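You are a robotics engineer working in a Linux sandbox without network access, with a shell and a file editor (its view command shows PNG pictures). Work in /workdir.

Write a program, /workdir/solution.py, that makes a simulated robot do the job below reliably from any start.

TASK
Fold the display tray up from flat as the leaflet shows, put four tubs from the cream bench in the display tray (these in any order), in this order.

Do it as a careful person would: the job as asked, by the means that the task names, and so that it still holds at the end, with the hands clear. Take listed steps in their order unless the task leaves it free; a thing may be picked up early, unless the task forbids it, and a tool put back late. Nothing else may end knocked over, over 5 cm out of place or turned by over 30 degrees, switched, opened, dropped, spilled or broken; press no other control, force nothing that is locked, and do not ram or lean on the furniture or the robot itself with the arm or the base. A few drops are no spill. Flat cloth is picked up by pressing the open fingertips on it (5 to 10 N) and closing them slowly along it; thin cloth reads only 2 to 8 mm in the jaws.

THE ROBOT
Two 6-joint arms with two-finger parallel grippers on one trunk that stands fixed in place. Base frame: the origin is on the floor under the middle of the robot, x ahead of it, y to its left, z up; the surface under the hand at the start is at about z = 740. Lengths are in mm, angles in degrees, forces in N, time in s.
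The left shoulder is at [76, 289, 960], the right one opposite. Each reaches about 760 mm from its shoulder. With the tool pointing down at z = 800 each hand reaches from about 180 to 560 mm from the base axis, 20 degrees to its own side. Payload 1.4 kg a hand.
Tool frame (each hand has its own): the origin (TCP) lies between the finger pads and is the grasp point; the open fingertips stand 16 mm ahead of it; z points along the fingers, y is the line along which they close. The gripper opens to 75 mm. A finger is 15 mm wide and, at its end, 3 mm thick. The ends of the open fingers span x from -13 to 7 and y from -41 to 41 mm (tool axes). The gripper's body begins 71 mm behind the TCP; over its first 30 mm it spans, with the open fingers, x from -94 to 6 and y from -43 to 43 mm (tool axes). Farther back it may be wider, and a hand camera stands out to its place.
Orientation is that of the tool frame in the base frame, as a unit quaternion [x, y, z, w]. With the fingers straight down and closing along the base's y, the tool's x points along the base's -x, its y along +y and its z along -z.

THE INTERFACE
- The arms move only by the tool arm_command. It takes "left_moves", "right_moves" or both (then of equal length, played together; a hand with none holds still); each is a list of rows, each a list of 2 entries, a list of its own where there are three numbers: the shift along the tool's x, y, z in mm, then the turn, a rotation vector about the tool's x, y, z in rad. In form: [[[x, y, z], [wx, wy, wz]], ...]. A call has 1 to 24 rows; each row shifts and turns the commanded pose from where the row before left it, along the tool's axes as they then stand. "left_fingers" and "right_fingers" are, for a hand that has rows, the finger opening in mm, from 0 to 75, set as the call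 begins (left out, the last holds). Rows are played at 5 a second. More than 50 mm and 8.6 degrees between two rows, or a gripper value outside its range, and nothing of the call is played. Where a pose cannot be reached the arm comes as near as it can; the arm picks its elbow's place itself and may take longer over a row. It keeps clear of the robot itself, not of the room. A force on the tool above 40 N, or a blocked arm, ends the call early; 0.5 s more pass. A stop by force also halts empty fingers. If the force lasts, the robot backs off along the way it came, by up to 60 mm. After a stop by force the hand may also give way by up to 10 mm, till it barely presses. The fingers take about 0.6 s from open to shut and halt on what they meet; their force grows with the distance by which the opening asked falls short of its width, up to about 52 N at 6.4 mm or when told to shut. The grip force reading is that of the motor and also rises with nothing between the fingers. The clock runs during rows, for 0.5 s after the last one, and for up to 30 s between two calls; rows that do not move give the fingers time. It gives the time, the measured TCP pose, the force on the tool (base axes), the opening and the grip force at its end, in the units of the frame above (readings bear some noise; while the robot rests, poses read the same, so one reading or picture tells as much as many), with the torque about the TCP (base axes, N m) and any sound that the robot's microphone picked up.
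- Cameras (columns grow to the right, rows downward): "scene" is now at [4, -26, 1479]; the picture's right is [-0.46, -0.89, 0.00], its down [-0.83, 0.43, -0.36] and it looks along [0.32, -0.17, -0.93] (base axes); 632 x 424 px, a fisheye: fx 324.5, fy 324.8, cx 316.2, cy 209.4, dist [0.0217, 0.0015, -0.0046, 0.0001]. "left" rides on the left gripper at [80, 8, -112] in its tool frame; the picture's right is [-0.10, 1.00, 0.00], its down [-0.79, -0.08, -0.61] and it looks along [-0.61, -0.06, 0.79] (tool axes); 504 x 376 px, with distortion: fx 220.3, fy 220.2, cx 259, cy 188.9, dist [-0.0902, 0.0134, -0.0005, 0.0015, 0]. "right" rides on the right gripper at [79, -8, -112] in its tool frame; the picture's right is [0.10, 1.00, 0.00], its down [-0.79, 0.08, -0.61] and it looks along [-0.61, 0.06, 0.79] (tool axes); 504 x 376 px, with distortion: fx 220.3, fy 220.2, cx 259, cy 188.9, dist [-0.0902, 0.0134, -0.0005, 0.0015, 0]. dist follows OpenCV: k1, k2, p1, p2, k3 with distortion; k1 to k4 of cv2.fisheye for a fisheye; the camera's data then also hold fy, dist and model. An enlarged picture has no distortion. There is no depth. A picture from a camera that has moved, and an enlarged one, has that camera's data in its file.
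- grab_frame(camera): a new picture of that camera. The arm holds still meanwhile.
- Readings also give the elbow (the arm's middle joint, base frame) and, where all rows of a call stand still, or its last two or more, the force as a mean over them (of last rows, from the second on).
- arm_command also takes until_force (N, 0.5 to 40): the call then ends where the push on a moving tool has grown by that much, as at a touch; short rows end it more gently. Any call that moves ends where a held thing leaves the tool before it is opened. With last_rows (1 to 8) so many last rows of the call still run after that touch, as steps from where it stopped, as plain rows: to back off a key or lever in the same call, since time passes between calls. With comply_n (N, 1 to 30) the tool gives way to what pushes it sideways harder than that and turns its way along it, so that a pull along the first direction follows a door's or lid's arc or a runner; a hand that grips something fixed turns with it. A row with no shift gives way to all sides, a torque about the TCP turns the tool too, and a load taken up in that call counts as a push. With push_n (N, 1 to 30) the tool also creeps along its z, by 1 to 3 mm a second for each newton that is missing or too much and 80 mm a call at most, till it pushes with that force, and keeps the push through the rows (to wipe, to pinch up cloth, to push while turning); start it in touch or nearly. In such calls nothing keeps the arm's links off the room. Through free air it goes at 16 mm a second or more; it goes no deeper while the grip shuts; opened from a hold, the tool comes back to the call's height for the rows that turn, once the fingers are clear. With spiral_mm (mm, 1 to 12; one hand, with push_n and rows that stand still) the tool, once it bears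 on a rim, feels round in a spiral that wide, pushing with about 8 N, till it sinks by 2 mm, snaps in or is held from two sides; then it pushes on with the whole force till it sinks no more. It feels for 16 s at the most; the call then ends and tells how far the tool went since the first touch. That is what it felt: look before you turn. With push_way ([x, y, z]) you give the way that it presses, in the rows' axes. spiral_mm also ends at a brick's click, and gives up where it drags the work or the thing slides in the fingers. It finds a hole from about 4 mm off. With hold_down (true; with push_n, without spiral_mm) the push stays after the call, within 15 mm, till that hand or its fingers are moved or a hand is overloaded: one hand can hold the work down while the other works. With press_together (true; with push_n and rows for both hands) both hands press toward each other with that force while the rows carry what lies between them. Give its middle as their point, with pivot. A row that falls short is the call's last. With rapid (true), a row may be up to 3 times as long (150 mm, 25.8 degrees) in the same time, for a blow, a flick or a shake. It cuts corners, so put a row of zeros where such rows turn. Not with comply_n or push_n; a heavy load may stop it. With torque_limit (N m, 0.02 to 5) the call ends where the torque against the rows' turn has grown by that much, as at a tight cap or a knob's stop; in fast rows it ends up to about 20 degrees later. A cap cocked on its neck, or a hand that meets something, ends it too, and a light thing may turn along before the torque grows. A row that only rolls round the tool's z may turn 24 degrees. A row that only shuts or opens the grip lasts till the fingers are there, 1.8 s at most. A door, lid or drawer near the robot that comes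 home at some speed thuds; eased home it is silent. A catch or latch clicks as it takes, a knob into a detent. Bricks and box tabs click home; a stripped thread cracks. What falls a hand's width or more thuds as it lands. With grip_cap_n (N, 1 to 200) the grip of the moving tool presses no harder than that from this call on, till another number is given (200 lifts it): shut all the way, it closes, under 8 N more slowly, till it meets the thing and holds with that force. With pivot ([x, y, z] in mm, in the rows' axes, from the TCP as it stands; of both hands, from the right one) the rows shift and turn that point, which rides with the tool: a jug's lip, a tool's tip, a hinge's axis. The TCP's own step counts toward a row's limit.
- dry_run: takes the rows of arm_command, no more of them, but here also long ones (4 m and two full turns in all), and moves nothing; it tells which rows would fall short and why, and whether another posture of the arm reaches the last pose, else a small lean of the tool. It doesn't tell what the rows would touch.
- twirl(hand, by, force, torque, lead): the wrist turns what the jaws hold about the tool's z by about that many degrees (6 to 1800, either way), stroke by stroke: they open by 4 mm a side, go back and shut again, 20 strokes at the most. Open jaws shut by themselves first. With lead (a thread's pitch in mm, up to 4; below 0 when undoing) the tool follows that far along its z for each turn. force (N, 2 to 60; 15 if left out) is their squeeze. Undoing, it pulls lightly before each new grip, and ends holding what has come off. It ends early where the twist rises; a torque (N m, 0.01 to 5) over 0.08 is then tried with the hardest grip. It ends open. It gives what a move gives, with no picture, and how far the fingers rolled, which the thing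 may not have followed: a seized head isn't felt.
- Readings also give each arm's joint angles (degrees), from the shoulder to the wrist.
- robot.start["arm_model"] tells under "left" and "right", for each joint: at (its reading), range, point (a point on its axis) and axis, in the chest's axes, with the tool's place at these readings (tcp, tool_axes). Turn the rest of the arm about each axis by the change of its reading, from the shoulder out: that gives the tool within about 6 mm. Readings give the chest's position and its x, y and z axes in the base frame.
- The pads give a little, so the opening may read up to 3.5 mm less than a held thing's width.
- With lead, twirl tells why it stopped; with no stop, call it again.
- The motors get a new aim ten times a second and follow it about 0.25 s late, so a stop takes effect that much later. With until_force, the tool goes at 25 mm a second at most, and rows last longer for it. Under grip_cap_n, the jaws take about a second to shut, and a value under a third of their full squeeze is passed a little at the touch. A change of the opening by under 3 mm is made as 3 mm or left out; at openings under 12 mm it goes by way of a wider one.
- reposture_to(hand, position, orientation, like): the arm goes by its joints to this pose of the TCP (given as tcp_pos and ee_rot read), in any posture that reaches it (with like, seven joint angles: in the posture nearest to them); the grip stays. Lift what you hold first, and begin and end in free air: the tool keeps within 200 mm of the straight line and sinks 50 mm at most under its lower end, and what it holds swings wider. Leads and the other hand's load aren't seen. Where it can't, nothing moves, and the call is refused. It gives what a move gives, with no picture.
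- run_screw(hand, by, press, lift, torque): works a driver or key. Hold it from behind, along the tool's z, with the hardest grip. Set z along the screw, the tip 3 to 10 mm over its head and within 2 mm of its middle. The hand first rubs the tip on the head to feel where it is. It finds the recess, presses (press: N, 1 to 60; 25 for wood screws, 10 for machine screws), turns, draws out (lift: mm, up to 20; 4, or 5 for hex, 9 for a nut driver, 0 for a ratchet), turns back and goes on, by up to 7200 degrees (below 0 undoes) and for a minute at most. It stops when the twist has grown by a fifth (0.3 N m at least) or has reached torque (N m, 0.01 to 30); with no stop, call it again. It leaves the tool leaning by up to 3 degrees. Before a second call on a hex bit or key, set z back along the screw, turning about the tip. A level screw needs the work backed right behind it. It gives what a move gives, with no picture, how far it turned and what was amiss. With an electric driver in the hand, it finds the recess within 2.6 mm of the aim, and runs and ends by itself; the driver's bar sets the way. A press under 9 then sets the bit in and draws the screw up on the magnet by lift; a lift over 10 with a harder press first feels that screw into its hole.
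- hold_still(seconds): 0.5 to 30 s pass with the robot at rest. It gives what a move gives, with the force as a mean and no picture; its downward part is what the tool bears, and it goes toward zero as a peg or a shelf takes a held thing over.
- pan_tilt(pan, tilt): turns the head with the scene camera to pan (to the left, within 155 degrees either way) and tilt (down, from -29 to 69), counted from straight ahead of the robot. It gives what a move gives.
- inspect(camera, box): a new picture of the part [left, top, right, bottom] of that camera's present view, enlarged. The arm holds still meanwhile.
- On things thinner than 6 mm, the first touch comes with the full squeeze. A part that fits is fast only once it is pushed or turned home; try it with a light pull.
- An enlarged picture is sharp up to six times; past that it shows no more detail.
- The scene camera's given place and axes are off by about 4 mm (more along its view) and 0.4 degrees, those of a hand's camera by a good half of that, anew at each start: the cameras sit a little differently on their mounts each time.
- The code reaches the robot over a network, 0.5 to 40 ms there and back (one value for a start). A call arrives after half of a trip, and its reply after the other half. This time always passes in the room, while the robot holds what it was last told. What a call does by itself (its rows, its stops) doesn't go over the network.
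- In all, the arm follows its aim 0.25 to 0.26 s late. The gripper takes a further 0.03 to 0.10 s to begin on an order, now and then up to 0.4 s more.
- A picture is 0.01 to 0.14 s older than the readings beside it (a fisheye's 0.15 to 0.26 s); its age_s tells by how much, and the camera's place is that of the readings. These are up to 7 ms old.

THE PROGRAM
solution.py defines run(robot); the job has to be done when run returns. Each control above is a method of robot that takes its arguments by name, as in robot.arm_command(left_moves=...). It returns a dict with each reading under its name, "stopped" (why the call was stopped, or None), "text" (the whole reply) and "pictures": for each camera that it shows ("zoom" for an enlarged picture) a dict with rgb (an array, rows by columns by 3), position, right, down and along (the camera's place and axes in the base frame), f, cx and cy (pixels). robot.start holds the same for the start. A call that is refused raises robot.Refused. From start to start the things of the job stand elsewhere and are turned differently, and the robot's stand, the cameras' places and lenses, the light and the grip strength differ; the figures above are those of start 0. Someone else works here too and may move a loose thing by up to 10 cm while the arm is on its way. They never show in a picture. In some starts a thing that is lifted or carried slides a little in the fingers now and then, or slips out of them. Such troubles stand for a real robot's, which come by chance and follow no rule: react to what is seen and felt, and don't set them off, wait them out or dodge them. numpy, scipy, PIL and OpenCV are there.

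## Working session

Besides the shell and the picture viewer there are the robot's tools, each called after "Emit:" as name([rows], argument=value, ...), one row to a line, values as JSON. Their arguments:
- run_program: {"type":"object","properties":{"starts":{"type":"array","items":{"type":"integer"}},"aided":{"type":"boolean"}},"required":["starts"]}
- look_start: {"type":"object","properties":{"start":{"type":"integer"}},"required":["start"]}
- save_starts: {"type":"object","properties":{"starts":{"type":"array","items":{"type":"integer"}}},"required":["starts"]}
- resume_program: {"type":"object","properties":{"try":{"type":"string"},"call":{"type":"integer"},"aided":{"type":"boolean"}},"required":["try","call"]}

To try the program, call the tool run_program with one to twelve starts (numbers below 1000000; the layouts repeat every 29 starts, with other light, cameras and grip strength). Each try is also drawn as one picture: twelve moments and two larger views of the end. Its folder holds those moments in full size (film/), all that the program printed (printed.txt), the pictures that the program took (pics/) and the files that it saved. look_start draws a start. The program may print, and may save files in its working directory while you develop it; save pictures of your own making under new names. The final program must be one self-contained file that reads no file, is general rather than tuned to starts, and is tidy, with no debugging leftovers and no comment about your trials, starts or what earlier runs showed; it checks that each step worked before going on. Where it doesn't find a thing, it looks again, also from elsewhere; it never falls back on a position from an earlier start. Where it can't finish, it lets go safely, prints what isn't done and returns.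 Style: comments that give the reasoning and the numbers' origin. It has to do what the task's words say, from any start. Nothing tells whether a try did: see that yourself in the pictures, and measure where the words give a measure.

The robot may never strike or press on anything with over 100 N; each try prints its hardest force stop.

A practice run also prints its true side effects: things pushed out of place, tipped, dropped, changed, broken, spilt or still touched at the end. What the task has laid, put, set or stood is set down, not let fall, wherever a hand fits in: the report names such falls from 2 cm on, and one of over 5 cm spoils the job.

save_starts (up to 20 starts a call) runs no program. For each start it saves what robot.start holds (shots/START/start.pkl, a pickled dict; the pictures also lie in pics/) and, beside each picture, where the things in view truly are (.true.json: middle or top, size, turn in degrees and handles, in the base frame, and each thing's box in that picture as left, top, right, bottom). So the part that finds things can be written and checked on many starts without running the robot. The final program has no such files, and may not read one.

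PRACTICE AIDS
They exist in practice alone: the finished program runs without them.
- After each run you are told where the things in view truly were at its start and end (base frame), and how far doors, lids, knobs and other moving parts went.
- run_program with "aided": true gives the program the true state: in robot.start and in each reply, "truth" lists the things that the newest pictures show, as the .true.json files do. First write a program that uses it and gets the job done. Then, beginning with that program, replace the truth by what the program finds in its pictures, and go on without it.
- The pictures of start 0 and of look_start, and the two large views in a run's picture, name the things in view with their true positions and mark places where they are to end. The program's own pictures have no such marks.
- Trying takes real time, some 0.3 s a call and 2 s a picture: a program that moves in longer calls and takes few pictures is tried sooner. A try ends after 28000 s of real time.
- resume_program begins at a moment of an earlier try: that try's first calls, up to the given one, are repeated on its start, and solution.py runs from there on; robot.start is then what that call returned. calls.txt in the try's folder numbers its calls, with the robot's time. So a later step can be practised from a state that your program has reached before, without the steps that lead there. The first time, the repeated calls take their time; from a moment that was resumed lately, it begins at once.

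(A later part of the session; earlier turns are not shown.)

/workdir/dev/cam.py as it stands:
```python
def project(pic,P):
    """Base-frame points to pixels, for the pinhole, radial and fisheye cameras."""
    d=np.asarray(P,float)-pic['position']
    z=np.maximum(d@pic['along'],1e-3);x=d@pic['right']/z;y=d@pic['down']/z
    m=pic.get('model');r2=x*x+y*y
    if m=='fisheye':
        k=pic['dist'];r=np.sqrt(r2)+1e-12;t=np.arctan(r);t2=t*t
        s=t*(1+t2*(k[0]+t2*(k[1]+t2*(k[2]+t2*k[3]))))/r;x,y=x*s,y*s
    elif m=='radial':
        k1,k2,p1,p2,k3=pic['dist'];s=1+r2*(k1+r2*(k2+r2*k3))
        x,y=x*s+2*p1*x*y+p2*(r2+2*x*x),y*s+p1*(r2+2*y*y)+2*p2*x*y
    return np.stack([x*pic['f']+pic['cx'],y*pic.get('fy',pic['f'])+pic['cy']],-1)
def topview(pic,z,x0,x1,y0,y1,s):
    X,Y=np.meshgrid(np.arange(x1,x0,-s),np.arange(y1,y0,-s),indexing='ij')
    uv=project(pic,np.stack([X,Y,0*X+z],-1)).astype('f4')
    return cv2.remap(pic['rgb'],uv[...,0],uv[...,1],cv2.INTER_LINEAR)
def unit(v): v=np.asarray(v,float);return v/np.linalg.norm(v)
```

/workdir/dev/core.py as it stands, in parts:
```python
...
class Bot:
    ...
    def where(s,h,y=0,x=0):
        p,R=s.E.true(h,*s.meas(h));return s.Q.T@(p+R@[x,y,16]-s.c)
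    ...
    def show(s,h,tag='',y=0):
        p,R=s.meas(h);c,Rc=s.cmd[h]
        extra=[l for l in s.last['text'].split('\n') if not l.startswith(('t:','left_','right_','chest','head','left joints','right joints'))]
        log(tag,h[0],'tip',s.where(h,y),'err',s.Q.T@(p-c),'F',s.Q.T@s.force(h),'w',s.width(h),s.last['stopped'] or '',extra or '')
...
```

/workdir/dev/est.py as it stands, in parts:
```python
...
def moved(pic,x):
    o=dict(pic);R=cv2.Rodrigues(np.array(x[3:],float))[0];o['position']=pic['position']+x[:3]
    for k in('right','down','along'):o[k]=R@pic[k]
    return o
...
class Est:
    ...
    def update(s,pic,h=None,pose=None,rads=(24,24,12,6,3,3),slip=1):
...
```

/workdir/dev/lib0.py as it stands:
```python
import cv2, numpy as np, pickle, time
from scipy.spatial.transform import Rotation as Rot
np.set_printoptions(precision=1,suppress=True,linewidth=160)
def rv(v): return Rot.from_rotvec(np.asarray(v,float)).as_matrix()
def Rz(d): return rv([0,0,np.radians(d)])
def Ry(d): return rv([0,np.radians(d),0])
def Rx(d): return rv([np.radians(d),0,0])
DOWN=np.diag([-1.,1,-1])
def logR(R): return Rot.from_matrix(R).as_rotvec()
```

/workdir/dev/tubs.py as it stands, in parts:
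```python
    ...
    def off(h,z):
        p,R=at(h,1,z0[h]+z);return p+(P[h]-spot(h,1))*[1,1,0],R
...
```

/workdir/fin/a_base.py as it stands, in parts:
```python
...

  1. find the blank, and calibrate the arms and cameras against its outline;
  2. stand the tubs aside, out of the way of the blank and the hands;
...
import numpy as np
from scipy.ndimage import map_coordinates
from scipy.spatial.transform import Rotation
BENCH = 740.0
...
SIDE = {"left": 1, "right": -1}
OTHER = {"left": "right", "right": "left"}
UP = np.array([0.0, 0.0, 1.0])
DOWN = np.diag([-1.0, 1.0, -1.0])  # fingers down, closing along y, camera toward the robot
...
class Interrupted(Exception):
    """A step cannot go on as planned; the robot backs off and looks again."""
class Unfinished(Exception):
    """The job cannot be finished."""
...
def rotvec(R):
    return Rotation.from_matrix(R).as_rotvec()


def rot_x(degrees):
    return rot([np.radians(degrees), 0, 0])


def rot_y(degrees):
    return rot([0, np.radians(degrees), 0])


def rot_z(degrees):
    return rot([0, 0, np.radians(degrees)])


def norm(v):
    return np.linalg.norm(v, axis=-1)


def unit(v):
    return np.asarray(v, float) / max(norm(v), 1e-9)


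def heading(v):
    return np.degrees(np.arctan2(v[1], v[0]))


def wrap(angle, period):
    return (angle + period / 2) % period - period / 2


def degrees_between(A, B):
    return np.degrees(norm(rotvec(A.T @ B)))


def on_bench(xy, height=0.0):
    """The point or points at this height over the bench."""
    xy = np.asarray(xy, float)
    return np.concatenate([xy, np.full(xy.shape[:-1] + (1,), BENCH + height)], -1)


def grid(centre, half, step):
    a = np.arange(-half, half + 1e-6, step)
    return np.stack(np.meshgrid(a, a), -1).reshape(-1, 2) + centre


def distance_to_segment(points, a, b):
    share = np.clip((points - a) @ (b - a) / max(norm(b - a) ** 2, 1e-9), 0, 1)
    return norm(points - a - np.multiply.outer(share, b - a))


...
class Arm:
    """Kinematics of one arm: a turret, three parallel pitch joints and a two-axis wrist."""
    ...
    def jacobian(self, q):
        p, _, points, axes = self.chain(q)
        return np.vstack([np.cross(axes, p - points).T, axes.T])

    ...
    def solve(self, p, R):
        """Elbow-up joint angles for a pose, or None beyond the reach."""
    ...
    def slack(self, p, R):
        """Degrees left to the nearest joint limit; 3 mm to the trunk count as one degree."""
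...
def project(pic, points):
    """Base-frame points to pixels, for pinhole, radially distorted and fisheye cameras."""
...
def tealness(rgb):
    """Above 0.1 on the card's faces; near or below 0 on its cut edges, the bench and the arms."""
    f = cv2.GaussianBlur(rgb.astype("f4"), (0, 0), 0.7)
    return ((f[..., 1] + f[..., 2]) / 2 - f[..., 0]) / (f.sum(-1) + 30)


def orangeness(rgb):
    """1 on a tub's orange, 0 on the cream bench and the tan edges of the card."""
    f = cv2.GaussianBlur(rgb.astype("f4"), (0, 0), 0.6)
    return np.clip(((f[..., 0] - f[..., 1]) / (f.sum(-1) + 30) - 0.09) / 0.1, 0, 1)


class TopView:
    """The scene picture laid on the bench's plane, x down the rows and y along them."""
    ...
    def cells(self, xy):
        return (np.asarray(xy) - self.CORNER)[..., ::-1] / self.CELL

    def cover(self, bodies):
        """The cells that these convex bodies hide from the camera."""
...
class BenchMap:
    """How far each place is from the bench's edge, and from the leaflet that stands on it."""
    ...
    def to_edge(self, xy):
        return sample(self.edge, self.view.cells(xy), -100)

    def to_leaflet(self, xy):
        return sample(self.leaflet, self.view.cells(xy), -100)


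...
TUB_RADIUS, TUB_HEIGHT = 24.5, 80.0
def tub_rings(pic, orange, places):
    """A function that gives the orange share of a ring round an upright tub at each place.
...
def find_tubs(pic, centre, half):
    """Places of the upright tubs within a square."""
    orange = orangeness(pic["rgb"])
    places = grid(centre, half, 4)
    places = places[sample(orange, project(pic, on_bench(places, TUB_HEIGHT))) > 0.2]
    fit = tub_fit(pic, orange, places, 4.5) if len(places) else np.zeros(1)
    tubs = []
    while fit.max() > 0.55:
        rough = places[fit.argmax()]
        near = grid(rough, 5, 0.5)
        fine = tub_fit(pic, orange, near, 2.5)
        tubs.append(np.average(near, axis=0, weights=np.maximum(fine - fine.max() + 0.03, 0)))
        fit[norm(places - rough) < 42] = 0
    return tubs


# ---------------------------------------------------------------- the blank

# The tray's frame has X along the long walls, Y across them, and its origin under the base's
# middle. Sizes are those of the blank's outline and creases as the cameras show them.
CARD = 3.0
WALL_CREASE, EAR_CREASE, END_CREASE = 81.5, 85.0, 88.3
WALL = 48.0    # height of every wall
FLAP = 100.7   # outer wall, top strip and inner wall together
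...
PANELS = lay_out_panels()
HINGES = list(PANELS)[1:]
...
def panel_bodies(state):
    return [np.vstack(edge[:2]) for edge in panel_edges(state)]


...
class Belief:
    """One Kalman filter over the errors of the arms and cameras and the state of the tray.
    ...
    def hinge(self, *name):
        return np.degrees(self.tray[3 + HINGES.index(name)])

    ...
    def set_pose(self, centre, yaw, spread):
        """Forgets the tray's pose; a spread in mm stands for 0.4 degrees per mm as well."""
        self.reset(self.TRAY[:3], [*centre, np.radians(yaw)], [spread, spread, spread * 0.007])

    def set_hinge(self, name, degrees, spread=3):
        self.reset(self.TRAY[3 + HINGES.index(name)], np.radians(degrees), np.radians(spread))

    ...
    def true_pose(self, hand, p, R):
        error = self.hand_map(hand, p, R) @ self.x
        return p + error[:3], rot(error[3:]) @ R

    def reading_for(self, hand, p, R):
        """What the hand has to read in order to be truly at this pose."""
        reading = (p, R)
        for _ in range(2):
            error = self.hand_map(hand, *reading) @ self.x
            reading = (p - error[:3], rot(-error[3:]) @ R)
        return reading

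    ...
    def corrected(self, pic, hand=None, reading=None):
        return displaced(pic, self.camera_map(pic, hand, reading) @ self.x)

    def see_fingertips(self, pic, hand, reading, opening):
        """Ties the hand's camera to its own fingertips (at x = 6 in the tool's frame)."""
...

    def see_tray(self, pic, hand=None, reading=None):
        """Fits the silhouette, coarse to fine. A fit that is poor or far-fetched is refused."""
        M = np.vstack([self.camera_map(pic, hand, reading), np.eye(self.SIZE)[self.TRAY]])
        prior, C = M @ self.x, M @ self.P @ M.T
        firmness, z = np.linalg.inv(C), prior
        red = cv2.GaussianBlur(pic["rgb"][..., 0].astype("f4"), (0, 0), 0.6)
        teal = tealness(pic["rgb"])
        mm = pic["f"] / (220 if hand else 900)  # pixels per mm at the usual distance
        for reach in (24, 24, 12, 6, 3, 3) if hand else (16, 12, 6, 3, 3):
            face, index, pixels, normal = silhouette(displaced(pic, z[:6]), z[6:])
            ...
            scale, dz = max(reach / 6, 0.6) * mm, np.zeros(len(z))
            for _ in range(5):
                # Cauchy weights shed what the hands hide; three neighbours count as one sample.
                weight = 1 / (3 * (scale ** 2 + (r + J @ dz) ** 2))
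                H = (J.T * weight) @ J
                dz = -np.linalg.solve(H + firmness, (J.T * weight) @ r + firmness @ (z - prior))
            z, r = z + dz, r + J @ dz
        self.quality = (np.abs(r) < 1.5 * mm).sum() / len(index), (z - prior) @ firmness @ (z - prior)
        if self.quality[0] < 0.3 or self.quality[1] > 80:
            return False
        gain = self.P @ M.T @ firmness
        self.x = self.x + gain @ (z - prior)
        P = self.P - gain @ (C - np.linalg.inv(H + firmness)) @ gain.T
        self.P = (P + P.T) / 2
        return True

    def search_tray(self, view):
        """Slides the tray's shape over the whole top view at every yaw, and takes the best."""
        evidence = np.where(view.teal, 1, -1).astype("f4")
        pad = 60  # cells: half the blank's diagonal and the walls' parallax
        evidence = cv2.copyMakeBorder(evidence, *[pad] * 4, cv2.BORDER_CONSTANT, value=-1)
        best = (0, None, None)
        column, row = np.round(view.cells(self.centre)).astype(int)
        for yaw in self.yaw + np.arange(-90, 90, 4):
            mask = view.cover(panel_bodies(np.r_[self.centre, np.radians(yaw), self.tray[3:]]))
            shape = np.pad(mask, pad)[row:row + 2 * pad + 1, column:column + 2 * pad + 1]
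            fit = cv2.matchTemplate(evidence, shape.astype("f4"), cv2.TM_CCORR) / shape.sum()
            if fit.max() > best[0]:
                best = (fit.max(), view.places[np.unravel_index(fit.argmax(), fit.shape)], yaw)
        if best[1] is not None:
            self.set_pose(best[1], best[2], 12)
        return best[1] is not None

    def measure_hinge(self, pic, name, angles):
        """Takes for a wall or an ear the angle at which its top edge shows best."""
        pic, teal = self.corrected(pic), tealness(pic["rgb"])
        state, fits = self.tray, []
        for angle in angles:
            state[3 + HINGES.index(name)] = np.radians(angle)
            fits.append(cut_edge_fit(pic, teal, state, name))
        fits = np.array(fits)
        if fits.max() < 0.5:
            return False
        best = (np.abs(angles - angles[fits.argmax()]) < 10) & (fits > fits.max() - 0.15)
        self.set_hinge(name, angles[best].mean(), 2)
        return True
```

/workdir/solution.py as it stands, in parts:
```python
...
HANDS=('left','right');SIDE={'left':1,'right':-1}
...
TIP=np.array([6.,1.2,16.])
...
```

Create /workdir/fin/b_motion.py:
```python


# ---------------------------------------------------------------- moving the hands

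# A true pose of the TCP, and the force that the tool is to exert at one of its points.
Aim = namedtuple("Aim", "p R force at", defaults=(None, (0, 0, TIP)))


class Hands:
    """Moves the hands through true poses, leading the soft joints by their load and friction."""

    STIFFNESS = np.array([250, 300, 220, 22, 15, 10.0])      # N m per rad of each joint's give
    FRICTION = np.radians([0.08, 0.28, 0.2, 0.6, 0.6, 0.7])  # how far each trails its aim
    ROW_MM, ROW_DEGREES = 38, 5.5  # the limits of a row, less room for that lead

    def __init__(self, robot, arms, belief):
        self.robot, self.arms, self.belief = robot, arms, belief
        self.reply = robot.start
        self.clicks = 0
        self.meant, self.sent, self.lead = {}, {}, {}
        for hand in HANDS:
            self.count_from(hand, self.reading(hand))

    def count_from(self, hand, pose):
        """Rows are relative, so the commanded pose has to be tracked here."""
        self.meant[hand] = self.sent[hand] = pose
        self.lead[hand] = np.zeros(6)

    def reading(self, hand):
        return (np.array(self.reply[hand + "_tcp_pos"], float),
                Rotation.from_quat(self.reply[hand + "_ee_rot"]).as_matrix())

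    def pose(self, hand):
        return self.belief.true_pose(hand, *self.reading(hand))

    def opening(self, hand):
        return self.reply[hand + "_gripper_width"]

    def command_for(self, hand, aim):
        """The joints are springs: to push, the command lies beyond the pose by their give."""
        arm = self.arms[hand]
        p, R = self.belief.reading_for(hand, aim.p, aim.R)
        q = arm.solve(p, R)
        if aim.force is None or q is None:
            return p, R
        torque = arm.jacobian(q).T @ np.r_[aim.force, np.cross(R @ aim.at, aim.force)] / 1000
        return arm.pose(q + torque / self.STIFFNESS)

    def reaches(self, hand, aims, spare=2):
        return all(self.arms[hand].slack(*self.command_for(hand, aim)) > spare for aim in aims)

    def row(self, hand, pose):
        arm = self.arms[hand]
        before, after = arm.solve(*self.meant[hand]), arm.solve(*pose)
        self.meant[hand] = pose
        if before is not None and after is not None:
            self.lead[hand] = np.clip(self.lead[hand] + 2 * (after - before),
                                      -self.FRICTION, self.FRICTION)
            pose = arm.pose(after + self.lead[hand])
        (p, R), self.sent[hand] = self.sent[hand], pose
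        return [(R.T @ (pose[0] - p)).tolist(), rotvec(R.T @ pose[1]).tolist()]

    def play(self, paths, fingers=None, **options):
        """Plays one commanded pose a row; a hand whose path has ended waits for the other."""
        options.update({hand + "_fingers": opening for hand, opening in (fingers or {}).items()})
        length = max(map(len, paths.values()))
        for first in range(0, length, 24):
            before = dict(self.meant), dict(self.sent), dict(self.lead)
            rows = {hand + "_moves": [self.row(hand, path[min(i, len(path) - 1)])
                                      for i in range(first, min(first + 24, length))]
                    for hand, path in paths.items()}
            try:
                self.reply = self.robot.arm_command(**rows, **options)
            except self.robot.Refused as refusal:
                self.meant, self.sent, self.lead = before
                raise Interrupted(f"refused: {refusal}") from None
            self.clicks += self.reply["text"].count("click")
            if self.reply["stopped"] or "out of reach" in self.reply["text"]:
                for hand in paths:
                    self.count_from(hand, self.reading(hand))
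                raise Interrupted(self.reply["stopped"] or "a pose is out of reach")

    def move(self, aims, step=30, **options):
        """Straight lines through each hand's aims, at most step mm a row."""
        paths = {}
        for hand, stops in aims.items():
            paths[hand] = path = []
            p, R = self.meant[hand]
            for aim in [stops] if isinstance(stops, Aim) else stops:
                p1, R1 = self.command_for(hand, aim)
                count = 1 + int(max(norm(p1 - p) / step, degrees_between(R, R1) / self.ROW_DEGREES))
                path += [(p + (p1 - p) * u, R @ rot(rotvec(R.T @ R1) * u))
                         for u in np.arange(1, count + 1) / count]
                p, R = p1, R1
        self.play(paths, **options)

    def swing(self, aims, **options):
        """Through free air in joint space, where no limit can lie between two reachable poses."""
        paths = {}
        for hand, aim in aims.items():
            arm = self.arms[hand]
            if not self.reaches(hand, [aim], 0):
                raise Interrupted(f"the {hand} hand cannot get to {aim.p.round()}")
            q0, q1 = arm.solve(*self.meant[hand]), arm.solve(*self.command_for(hand, aim))
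            if q0 is None:
                q0 = np.radians(self.reply[hand + "_joint angles"])[Arm.JOINTS]
            tenths = [arm.pose(q) for q in np.linspace(q0, q1, 11)]
            pace = max(max(norm(a[0] - b[0]) / self.ROW_MM, degrees_between(a[1], b[1]) / self.ROW_DEGREES)
                       for a, b in zip(tenths, tenths[1:]))
            paths[hand] = [arm.pose(q) for q in np.linspace(q0, q1, int(10 * pace) + 2)[1:]]
        self.play(paths, **options)

    def grip(self, hand, opening, force=200, rows=1):
        self.play({hand: [self.meant[hand]] * rows}, {hand: opening}, grip_cap_n=force)

    def settle(self, hand):
        """Sends the hand, in free air, to where it is: the commanded pose is then known exactly."""
        p, R = self.reading(hand)
        try:
            self.reply = self.robot.reposture_to(
                hand=hand, position=p.tolist(), orientation=Rotation.from_matrix(R).as_quat().tolist(),
                like=list(self.reply[hand + "_joint angles"]))
        except self.robot.Refused:
            pass
        self.count_from(hand, (p, R))


def toward(degrees):
    """Unit vector in a side's frame, turned up from outward about the side's crease."""
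    return np.array([np.cos(np.radians(degrees)), 0, np.sin(np.radians(degrees))])


class Side:
    """One side of the tray: U points outward through it, V along it, and Z up from the bench."""

    def __init__(self, belief, outward, sign):
        self.belief, self.outward, self.sign = belief, np.array(outward), sign
        self.along = np.cross(self.outward, [0, 0, 1]) * sign

    @classmethod
    def facing(cls, belief, hand):
        """The side that faces this hand, with V pointing away from the robot."""
        outward = max([(1, 0, 0), (-1, 0, 0), (0, 1, 0), (0, -1, 0)],
                      key=lambda axis: (rot_z(belief.yaw) @ axis)[1] * SIDE[hand])
        return cls(belief, outward, SIDE[hand])

    @property
    def axes(self):
        return rot_z(self.belief.yaw) @ np.c_[self.outward, self.along, UP]

    def point(self, *place):
        return on_bench(self.belief.centre) + self.axes @ place

    def aim(self, place, lean, back=0, force=None, offset=0):
        """Fingertips at this place, closing along U, with the hand's camera on the -V side.

        The hand leans outward by lean and toward -V by back. The offset moves the working
        point outward from between the fingertips, onto one finger."""
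        A = self.axes @ rot_y(lean) @ rot_x(back)
        y, z = A[:, 0] * self.sign, -A[:, 2]
        R, at = np.c_[np.cross(y, z), y, z], np.array([0, offset * self.sign, TIP])
        return Aim(self.point(*place) - R @ at, R, None if force is None else self.axes @ force, at)

    def place_of(self, pose, offset=0):
        p, R = pose
        return self.axes.T @ (p + R @ [0, offset * self.sign, TIP] - self.point(0, 0, 0))
```

```text
New file created successfully at /workdir/fin/b_motion.py
```

```bash
cd /workdir; cat t.py; ls runs/040_start3/pics | head -20; head -5 runs/040_start3/calls.txt | cut -c1-200; python3 - <<'E'
import pickle
st=pickle.load(open('shots/3/start.pkl','rb'))
print(st.keys()); print({k:(v if k!='rgb' else v.shape) for k,v in st['pictures']['left'].items()})
import numpy as np
print(st['arm_model']['left']['range'])
E
```

```text
import pickle,glob,json
exec(open('dev/lib0.py').read());exec(open('dev/cam.py').read())
for n in range(29):
    T={}
    for f in glob.glob(f'shots/{n}/pics/*.true.json'):
        for t in json.load(open(f))['things']:T[t['name']]=t
    l=T.get('leaflet');d=T.get('display tray')
    if n==5:print(l)
    print(n,l and (l['centre'],l['yaw']),d and (d['centre'][:2],d['yaw']))
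I=[]
for r in('012_start24','018_start8','010_start27','026_start10','026_start3','005_start5'):
    f=sorted(glob.glob(f'runs/{r}/pics/*scene.json'))
    if not f:continue
    f=f[-1];p={k:np.array(v) if isinstance(v,list) else v for k,v in json.load(open(f)).items()};p['rgb']=cv2.imread(f[:-4]+'png')
    try:I.append(topview(p,740,50,950,-750,750,3))
    except Exception as e:print(f,e,p.keys())
cv2.imwrite('m.png',np.vstack([np.hstack((I+I)[i:i+3]) for i in(0,3)]))
153_zoom.json
153_zoom.png
166_zoom.json
166_zoom.png
174_zoom.json
174_zoom.png
177_zoom.json
177_zoom.png
180_zoom.json
180_zoom.png
186_zoom.json
186_zoom.png
191_zoom.json
191_zoom.png
193_zoom.json
193_zoom.png
202_zoom.json
202_zoom.png
206_zoom.json
206_zoom.png
1 1.3 s pan_tilt
2 3.6 s arm_command
3 3.6 s grab_frame
4 3.8 s inspect
5 7.2 s arm_command
dict_keys(['stopped', 'text', 't', 'left_tcp_pos', 'left_ee_rot', 'left_ft_force', 'left_ft_torque', 'left_gripper_width', 'left_grip_force', 'left_joint angles', 'left_elbow', 'right_tcp_pos', 'right_ee_rot', 'right_ft_force', 'right_ft_torque', 'right_gripper_width', 'right_grip_force', 'right_joint angles', 'right_elbow', 'chest position', 'chest axes', 'head pan, tilt', 'pictures', 'arm_model'])
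{'position': array([ 182.3,  463.3, 1114.5]), 'right': array([0.0881, 0.9961, 0.0086]), 'down': array([ 0.7897, -0.0751,  0.6089]), 'along': array([ 0.6072, -0.0468, -0.7932]), 'f': 220.3, 'cx': 259.0, 'cy': 188.9, 'fy': 220.2, 'dist': array([-0.0902,  0.0134, -0.0005,  0.0015,  0.    ]), 'model': 'radial', 'age_s': 0.139, 'rgb': (376, 504, 3)}
[[-148.0, 173.0], [-88.0, 118.0], [0.0, 0.0], [2.0, 175.0], [-88.0, 88.0], [2.0, 178.0], [-118.0, 118.0]]
```

```bash
cd /workdir; cat > fin/c_job.py <<'E'


# ---------------------------------------------------------------- looking

class Lookout:
    """Finds the tray and the tubs, and keeps the belief in step with the pictures."""

    # Head pan and tilt, and where the left hand waits (the right one mirrors it). The first
    # view shows the whole bench past the arms; the others uncover what those hid.
    VIEWS = [((0, 60), (230, 430, 980)), ((25, 55), (90, 540, 1010)), ((-25, 55), (330, 330, 1080))]
    SLOT = 36.0  # a tub this far off both axes has 23 mm to the next and 18 mm to the walls

    def __init__(self, robot, hands, belief):
        self.robot, self.hands, self.belief = robot, hands, belief
        self.gaze = self.scene = self.bench = None
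        self.tubs, self.filled, self.free = [], [], []

    def picture(self, camera):
        return self.robot.grab_frame(camera=camera)["pictures"][camera]

    def enlarged(self, camera, pic, point, half):
        """The square, half mm each way, round a point in that camera's present picture."""
        height, width = pic["rgb"].shape[:2]
        size = np.clip(half * pic["f"] / norm(point - pic["position"]), 20, height / 2 - 1)
        middle = np.clip(project(pic, point), size, [width - size, height - size])
        box = [int(v) for v in (*(middle - size), *(middle + size))]
        return self.robot.inspect(camera=camera, box=box)["pictures"]["zoom"]

    def close_up(self, point, half):
        return self.enlarged("scene", self.scene, point, half)

    def from_hand(self, hand):
        """Pictures lag the readings, so the hand first stands still for a row."""
        self.hands.play({hand: [self.hands.meant[hand]]})
        return self.picture(hand)

    def tray_from(self, hand):
        return self.belief.see_tray(self.from_hand(hand), hand, self.hands.reading(hand))

    def confirm_tray(self, hand):
        """Refines the tray's pose from close by, and notices if it has been moved."""
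        self.belief.set_pose(self.belief.centre, self.belief.yaw, 3)
        if not self.tray_from(hand) and not self.belief.see_tray(self.tray_close_up()):
            raise Interrupted("the tray is not where it was")

    def tray_close_up(self):
        return self.close_up(on_bench(self.belief.centre), 235)

    def tubs_from(self, hand, around):
        pic = self.from_hand(hand)
        return find_tubs(self.belief.corrected(pic, hand, self.hands.reading(hand)), around, 130)

    def angle_of(self, name, hand, lowest, highest):
        """The angle of a wall or an ear, by the head's camera or else the hand's; None if unseen."""
        angles = np.arange(lowest, highest, 1.0)
        middle = panel_bodies(self.belief.tray)[list(PANELS).index(name)].mean(0)
        seen = self.belief.measure_hinge(self.belief.corrected(self.close_up(middle, 110)), name, angles)
        if not seen:
            pic = self.belief.corrected(self.from_hand(hand), hand, self.hands.reading(hand))
            seen = self.belief.measure_hinge(pic, name, angles)
        return self.belief.hinge(*name) if seen else None

    def park(self, place=VIEWS[0][1]):
        self.hands.swing({hand: Aim(np.multiply(place, [1.0, SIDE[hand], 1]), DOWN) for hand in HANDS})

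    def survey(self, ends_in_doubt=(), complete=False):
        """Looks for the tray and all four tubs, from one view after another till they are seen."""
        self.tubs, self.filled, tray_seen = [], [], False
        for gaze, place in self.VIEWS:
            self.park(place)
            if gaze != self.gaze:
                self.gaze = gaze
                self.robot.pan_tilt(pan=gaze[0], tilt=gaze[1])
                self.robot.hold_still(seconds=0.5)
            self.scene = self.picture("scene")
            tray_seen = tray_seen or self.locate_tray(ends_in_doubt, complete)
            if tray_seen:
                self.locate_tubs(complete)
                if len(self.tubs) + len(self.filled) >= 4:
                    return
        if not tray_seen:
            raise Unfinished("the tray is nowhere to be seen")

    def locate_tray(self, ends_in_doubt, complete):
        belief = self.belief
        view = TopView(belief.corrected(self.scene))
        for search in (False, True) if self.bench else (True,):
            if search and not belief.search_tray(view):
                return False
            belief.set_pose(belief.centre, belief.yaw, 12 if search else 6)
            for end in ends_in_doubt:
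                belief.classify_end(view, end)
            if belief.see_tray(self.tray_close_up(), least=0.3 if complete else 0.5):
                self.bench = self.bench or BenchMap(view, view.cover(panel_bodies(belief.tray)))
                return True
        return False

    def locate_tubs(self, complete):
        pic = self.belief.corrected(self.scene)
        turn = rot_z(self.belief.yaw)[:2, :2]
        for tub in find_tubs(pic, (450, 0), 600):
            inside = np.abs((tub - self.belief.centre) @ turn).max() < WALL_CREASE
            new = all(norm(tub - other) > TUB_RADIUS for other in self.tubs)
            if new and not (inside and complete) and self.bench.to_edge(tub[None])[0] > -20:
                self.tubs.append(tub)
        if complete:
            pic = self.belief.corrected(self.close_up(on_bench(self.belief.centre, 60), 130))
            slots = self.belief.centre + grid((0, 0), self.SLOT, 2 * self.SLOT) @ turn.T
            lids = lid_shows(pic, slots)
            self.filled, self.free = list(slots[lids]), list(slots[~lids])

    def calibrate(self):
        """Each hand looks at the flat blank from four poses that spread its joints widely."""
        hands, belief = self.hands, self.belief
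        looks = [((-70, 60, 160), 0, 0, 0), ((-30, 90, 125), -70, -20, 0),
                 ((-100, 60, 115), -50, 0, -25), ((0, 30, 125), 45, -20, -10)]
        for hand in HANDS:
            sign, good, tips_seen = SIDE[hand], 0, False
            for shift, yaw, sideways, forward in looks:
                p = on_bench(belief.centre) + np.multiply(shift, [1, sign, 1])
                R = rot_x(sideways * sign) @ rot_y(forward) @ rot_z(yaw * sign) @ DOWN
                easy = np.array([360, 200 * sign, p[2]])  # the middle of the hand's reach
                aims = (Aim(p + (easy - p) * u, R) for u in np.linspace(0, 1, 21))
                aim = next((aim for aim in aims if hands.reaches(hand, [aim], 4)), None)
                if aim is None:
                    continue
                hands.swing({hand: aim}, fingers={hand: 75})
                pic, reading = self.from_hand(hand), hands.reading(hand)
                if not tips_seen:
                    tips = self.enlarged(hand, pic, reading[0] + reading[1] @ [6, 0, TIP], 54)
                    tips_seen = belief.see_fingertips(tips, hand, reading, hands.opening(hand))
                good += belief.see_tray(pic, hand, reading)
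            if good < 3:
                raise Interrupted(f"the {hand} hand did not see the blank where it was")
            hands.swing({hand: Aim(np.array([340, 260 * sign, BENCH + 200]), DOWN)})


# ---------------------------------------------------------------- moving the tubs

class Porter:
    """Carries a tub from one place to another, upright and just clear of what is in between."""

    GRIP = 66.0    # the fingertips are then 30 mm down the tub and still above the tray's walls
    HOVER = 135.0  # the open fingertips clear the lids by 39 mm

    def __init__(self, hands, lookout, belief):
        self.hands, self.lookout, self.belief = hands, lookout, belief

    def grasp_at(self, hand, place, lean, others):
        """The cost and orientation of the best grasp here that has this lean, or None."""
        out = place - self.hands.arms[hand].turret
        options = []
        for turn in range(-60, 61, 10):
            R = rot_z(heading(out) + turn) @ rot_y(-lean) @ DOWN
            # Corners of the open fingers at the height of the lids.
            corners = [place + (R @ [x, y, 0])[:2] for x in (6, -25) for y in (-42, 42)]
            gap = min([norm(corners - other).min() - TUB_RADIUS for other in others] + [25])
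            options.append((0.1 * abs(turn) + 3 * (25 - gap), R))
        for cost, R in sorted(options, key=lambda option: option[0]):
            # 10 mm either way allow for what the close look may still correct.
            aims = [Aim(on_bench(place + unit(out) * shift, height), R) for shift, height
                    in ((10, self.HOVER), (10, self.GRIP), (-10, self.GRIP))]
            if self.hands.reaches(hand, aims):
                return cost, R
        return None

    def route(self, tub, goal, R, R1, others, offset):
        """Aims along the straight way, with the tub's foot 15 mm over what lies beneath it."""
        shares = np.linspace(0, 1, int(norm(goal - tub) / 25) + 2)
        places = tub + np.outer(shares, goal - tub)
        heights = np.full(len(places), 15.0)
        tray = np.vstack(panel_bodies(self.belief.tray))
        walls = tray[tray[:, 2] > BENCH + 8, :2]
        if len(walls):
            heights[norm(places[:, None] - walls).min(1) < 45] = WALL + CARD + 15
            heights[norm(places - self.belief.centre) < WALL_CREASE] = WALL + CARD + 15
        for other in others:
            # Over the tray only the tub passes the lids; on the bench the fingers do as well.
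            heights[norm(places - other) < np.where(heights > WALL, 62, 84)] = TUB_HEIGHT + CARD + 15
        heights = maximum_filter1d(heights, 3)
        turns = [rot_z(heading((R1 @ R.T)[:, 0]) * u) for u in shares]
        return [Aim(on_bench(place, height) + turn @ offset, turn @ R)
                for place, height, turn in zip(places, heights, turns)]

    def plan(self, hand, tub, goal, others):
        """The most upright grasp that reaches all the way. Past 40 degrees the camera meets tubs."""
        plans = []
        for lean in range(0, 41, 5):
            start = self.grasp_at(hand, tub, lean, others)
            end = start and self.grasp_at(hand, goal, lean, others)
            if end and self.hands.reaches(hand, self.route(tub, goal, start[1], end[1], others,
                                                           UP * self.GRIP)[::2]):
                plans.append((lean + start[0] + end[0], start[1], end[1]))
                if start[0] + end[0] < 10:
                    break
        return min(plans, key=lambda plan: plan[0])[1:] if plans else None

    def carry(self, tub, goals, floor):
        """Takes the tub to the first of the goals that one of the hands can serve."""
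        others = [other for other in self.lookout.tubs + self.lookout.filled if other is not tub]
        by_distance = sorted(HANDS, key=lambda hand: norm(tub - self.hands.arms[hand].turret))
        hand, goal = next(((hand, goal) for hand in by_distance for goal in goals
                           if self.plan(hand, tub, goal, others)), (None, None))
        if hand is None:
            raise Interrupted("no hand can carry that tub")
        tub, R, R1 = self.approach(hand, tub, goal, others)
        offset = self.pick(hand, tub, R)
        route = self.route(tub, goal, R, R1, others, offset)
        try:
            self.hands.move({hand: route}, step=30)
            self.put_down(hand, on_bench(goal, floor) + R1 @ R.T @ offset, R1)
        except Interrupted:
            if self.holds_tub(hand):
                self.take_back(hand, on_bench(tub) + offset, R)
            raise

    def approach(self, hand, tub, goal, others):
        """Hovers over the tub and looks, and follows it if it has been moved meanwhile."""
        for _ in range(4):
            plan = self.plan(hand, tub, goal, others)
            if plan is None:
                break
            self.hands.swing({hand: Aim(on_bench(tub, self.HOVER), plan[0])}, fingers={hand: 75})
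            seen = [place for place in self.lookout.tubs_from(hand, tub)
                    if all(norm(place - other) > TUB_RADIUS for other in others)]
            if not seen:
                break
            expected, tub = tub, min(seen, key=lambda place: norm(place - tub))
            if norm(tub - expected) < 10:
                return (tub, *plan)
        raise Interrupted("the tub is not where it was")

    def holds_tub(self, hand):
        return abs(self.hands.opening(hand) - (2 * TUB_RADIUS - 2)) < 6  # the pads give by 2 mm

    def pick(self, hand, tub, R):
        """Returns where the TCP is from the middle of the tub's foot."""
        hands = self.hands
        hands.move({hand: [Aim(on_bench(tub, height), R) for height in (110, self.GRIP)]}, step=15)
        hands.grip(hand, 0, force=20, rows=3)
        if not self.holds_tub(hand):
            raise Interrupted("the fingers missed the tub")
        offset = hands.pose(hand)[0] - on_bench(tub)
        return offset - R[:, 1] * (offset @ R[:, 1])  # the fingers have centred it between them

    def put_down(self, hand, p, R):
        """Lets go only with the tub pressed lightly on what it is to stand on."""
        hands = self.hands
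        hands.move({hand: Aim(p + UP * 12, R)}, step=15)
        hands.move({hand: Aim(p, R, -4 * UP, (0, 0, 0))}, step=6)
        if not self.holds_tub(hand):
            raise Interrupted("the tub has slipped out")
        hands.grip(hand, 60, rows=2)
        hands.move({hand: Aim(on_bench(p[:2], self.HOVER), R)}, step=20)

    def take_back(self, hand, p, R):
        """Returns a tub, over everything else, to the place that it came from."""
        here, turned = self.hands.pose(hand)
        high = self.GRIP + TUB_HEIGHT + 15
        self.hands.move({hand: Aim(on_bench(here[:2], high), turned)}, step=20)
        self.hands.swing({hand: Aim(on_bench(p[:2], high), R)})
        self.put_down(hand, p, R)


# ---------------------------------------------------------------- working the card

class Folder:
    """Slides, turns and folds the tray. Places are (U, V, Z) in the frame of a Side."""

    def __init__(self, hands, lookout, belief):
        self.hands, self.lookout, self.belief = hands, lookout, belief
        self.folded = set()
        self.clicks = Counter()

    def drag(self, site, turn):
        """Slides the flat blank with both hands pressing on it; it pivots under a single one."""
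        hands, centre, press = self.hands, self.belief.centre, 12
        if abs(turn) > 2:
            # The fingertips roll and slip, so the blank follows by three quarters, and it
            # drifts toward the robot as it turns.
            turn = np.clip(1.3 * turn + 3 * np.sign(turn), -45, 45)
        shift = site + [0.25 * abs(turn), 0] - centre

        def spot(hand, arm, share):
            return on_bench(centre + shift * share) + rot_z(turn * share) @ arm * SIDE[hand]

        def aim(hand, arm, share, height, force=None):
            # A hand that leans forward reaches farther: a degree for each 5 mm past 420.
            far = max(norm(spot(hand, arm, u)[:2] - hands.arms[hand].turret) for u in (0, 1))
            R = rot_x(-5 * SIDE[hand]) @ rot_y(-max(0, far - 420) / 5) @ DOWN
            return Aim(spot(hand, arm, share) + UP * height - R[:, 2] * TIP, R, force)

        def usable(arm):
            spots = np.array([spot(hand, arm, u)[:2] for hand in HANDS for u in (0, 1)])
            return self.lookout.bench.to_edge(spots).min() > 20 and all(
                hands.reaches(hand, [aim(hand, arm, u, height) for u in (0, 1) for height in (0, 90)])
                for hand in HANDS)

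        # Spots 20 mm inside the outline; the pair that lies most nearly left and right is best.
        rim = [(168, 0), (168, 30), (166, 60), (140, 102), (110, 106), (65, 110), (30, 110), (0, 110)]
        arms = [rot_z(self.belief.yaw) @ [x * sx, y * sy, 0] for x, y in rim
                for sx in (-1, 1) for sy in (-1, 1)]
        arms.sort(key=lambda arm: abs(wrap(heading(arm) + turn / 2 - 90, 360)))
        arm = next(filter(usable, arms[:10]), None)
        if arm is None:
            raise Interrupted("the hands cannot both press on the blank")
        hands.swing({hand: aim(hand, arm, 0, 90) for hand in HANDS}, fingers=dict.fromkeys(HANDS, 0))
        hands.move({hand: aim(hand, arm, 0, 12) for hand in HANDS})
        hands.move({hand: aim(hand, arm, 0, 4, -press * UP) for hand in HANDS}, step=6)

        def tip(hand):
            p, R = hands.pose(hand)
            return p + R[:, 2] * TIP

        def force(hand, share):
            # The card slides on the bench with a friction coefficient of about 0.55.
            return press * (0.55 * unit(spot(hand, arm, share + 0.01) - spot(hand, arm, share)) - UP)

        level = {hand: tip(hand)[2] - BENCH for hand in HANDS}
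        shares = np.linspace(0, 1, int(max(abs(turn) / 4, norm(shift) / 10, 3)) + 1)
        hands.move({hand: [aim(hand, arm, u, level[hand], force(hand, u)) for u in shares]
                    for hand in HANDS}, step=38)
        self.belief.set_pose(site, self.belief.yaw + 0.7 * turn, 12)
        # Easing off where the hands have got to, not where they were sent, leaves the blank put.
        hands.move({hand: [Aim(hands.pose(hand)[0] + UP * rise, aim(hand, arm, 1, 0).R) for rise in (0, 10)]
                    for hand in HANDS}, step=12)
        hands.move({hand: aim(hand, arm, 1, 90) for hand in HANDS})

    def swivel(self, site, turn):
        """Takes an upright long wall between the fingers and slides the tray to a new pose."""
        hands, belief = self.hands, self.belief

        def path(p, R, turn, count):
            centre = on_bench(belief.centre)
            return [Aim(centre + (on_bench(site) - centre) * u + rot_z(turn * u) @ (p - centre),
                        rot_z(turn * u) @ R) for u in np.linspace(0, 1, count)]

        def grasp(side, lean, back, along):
            return side.aim((WALL_CREASE + 5, along, 25), lean, back)

        def drawn_back(aim, distance):
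            return Aim(aim.p - aim.R[:, 2] * distance, aim.R)

        def feasible(choice):
            hand, side, turn, *tilt = choice
            aims = path(*grasp(side, *tilt)[:2], turn, 7)
            return hands.reaches(hand, aims + [drawn_back(aims[0], 75), drawn_back(aims[-1], 55)], 4)

        # A quarter turn may go either way. Tilting the hand along the wall adds to its reach.
        turns = [turn, turn - 180 * np.sign(turn)] if abs(turn) > 60 else [turn]
        tilts = [(10, 20, -40), (8, 25, -45), (5, 30, -48), (2, 35, -50), (0, 42, -50)]
        choices = [(hand, Side(belief, (0, sy, 0), SIDE[hand] * flip), way, *tilt)
                   for flip in (1, -1) for tilt in tilts for hand in HANDS for way in turns
                   for sy in (-1, 1) if ("wall", sy) in self.folded]
        choice = next(filter(feasible, choices), None)
        if choice is None:
            raise Interrupted("no hand can turn the tray from there")
        hand, side, turn, *tilt = choice
        hands.swing({hand: drawn_back(grasp(side, *tilt), 110)}, fingers={hand: 44})
        self.lookout.confirm_tray(hand)
        hands.move({hand: [drawn_back(grasp(side, *tilt), 30), grasp(side, *tilt)]}, step=15)
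        hands.grip(hand, 0, force=20)
        if not 1 < hands.opening(hand) < 6:
            raise Interrupted("the fingers missed the wall")
        p, R = hands.pose(hand)
        aims = path(p + UP * 1.5, R, turn, int(max(abs(turn) / 4.5, norm(site - belief.centre) / 10)) + 3)
        try:
            hands.move({hand: aims})
        finally:
            p1, R1 = hands.pose(hand)
            belief.set_pose((p1 + R1 @ R.T @ (on_bench(belief.centre) - p))[:2],
                            belief.yaw + heading((R1 @ R.T)[:, 0]), 6)
        hands.grip(hand, 44)
        hands.move({hand: drawn_back(Aim(aims[-1].p, R1), 55)}, step=15)

    # The other hand pins the base with its shut fingertips, leaning 25 degrees away so that
    # the wrists stay apart.

    @staticmethod
    def pinning(side, press=21, outward=0):
        return side.aim((-10, 0, CARD + 1), -25, force=(outward, 0, -press))

    def pin(self, hand, side):
        hands, holder = self.hands, OTHER[hand]
        hands.swing({holder: side.aim((-10, 0, 95), -25)}, fingers={holder: 0})
        self.lookout.confirm_tray(holder)
        hands.move({holder: side.aim((-10, 0, 12), -25)})
        hands.move({holder: [self.pinning(side, 2), self.pinning(side)]}, step=6)
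        if side.place_of(hands.pose(holder))[2] > 12:
            raise Interrupted("the holding hand did not get down to the base")
        hands.swing({hand: side.aim((150, 0, 110), 5)}, fingers={hand: 60})
        self.lookout.confirm_tray(hand)

    def unpin(self, hand, side):
        self.hands.move({OTHER[hand]: side.aim((-10, 0, 8), -25)}, step=8)
        self.hands.move({OTHER[hand]: side.aim((-20, 0, 100), -25)})

    def lift_edge(self, hand, side, name, crease, length, press, pull):
        """Nothing gets under flat card: a fingertip presses on its edge and lifts it by friction.

        The panel springs back to a third or so of that, which leaves a gap for the next stroke."""
        hands, edge = self.hands, crease + length

        def finger(place, force=None):
            return side.aim(place, 5, force=force, offset=30)

        for attempt in range(4):
            if length * np.sin(np.radians(self.belief.hinge(*name))) > 9:
                return
            if attempt == 3:
                raise Interrupted("the edge of the card does not come up")
            hands.move({hand: [finger((edge + 5, 0, 70)), finger((edge + 5, 0, 12))]}, fingers={hand: 60})
            hands.move({hand: finger((edge + 3, 0, 1), (0, 0, -5))}, step=5)
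            level = side.place_of(hands.pose(hand), 30)[2]
            hands.move({hand: finger((edge - 1.5, 0, level), (-max(press, 10), 0, -7)),
                        OTHER[hand]: self.pinning(side, outward=press / 2)}, step=5)
            # The finger bends unseen by 0.6 mm per N, so the arc is laid from where it reads.
            touch = np.clip(side.place_of(hands.pose(hand), 30)[0], edge - 11, edge + 2)
            pivot = np.array([touch - length, 0, level])
            # Briskly, since the tip creeps across the 3 mm edge as long as it is loaded.
            hands.move({hand: [finger(pivot + length * toward(a),
                                      min(a / 12, 1) * pull * toward(a + 90) - press * toward(a))
                               for a in np.linspace(0, 56, 9)]}, step=16)
            hands.move({hand: finger(pivot + (length + 18) * toward(46)),
                        OTHER[hand]: self.pinning(side)}, step=12)
            hands.move({hand: side.aim((edge, 0, length + 30), 15)})
            self.belief.set_hinge(name, 15, spread=12)
            if not self.lookout.tray_from(hand):
                self.belief.see_tray(self.lookout.tray_close_up())

    def fold_side(self, hand):
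        side = Side.facing(self.belief, hand)
        wall = ("wall", side.outward[1])
        ears = {way: ("ear", side.outward[1], way * side.along[0]) for way in (1, -1)}
        self.pin(hand, side)
        for _ in range(3):
            if wall not in self.folded:
                self.lift_edge(hand, side, wall, WALL_CREASE, WALL, press=13, pull=6)
                self.over_fold(hand, side)
                for ear in ears.values():
                    self.belief.set_hinge(ear, -37, spread=8)
                self.check(wall, hand, expected=84, least=76)
        if wall not in self.folded:
            raise Interrupted("the long wall does not stay up")
        for way, ear in 3 * list(ears.items()):
            if ear not in self.folded:
                self.fold_ear(hand, side, way)
                self.stand_wall(hand, side)
                self.check(ear, hand, expected=85, least=72)
        self.unpin(hand, side)

    def check(self, name, hand, expected, least):
        self.belief.set_hinge(name, expected)
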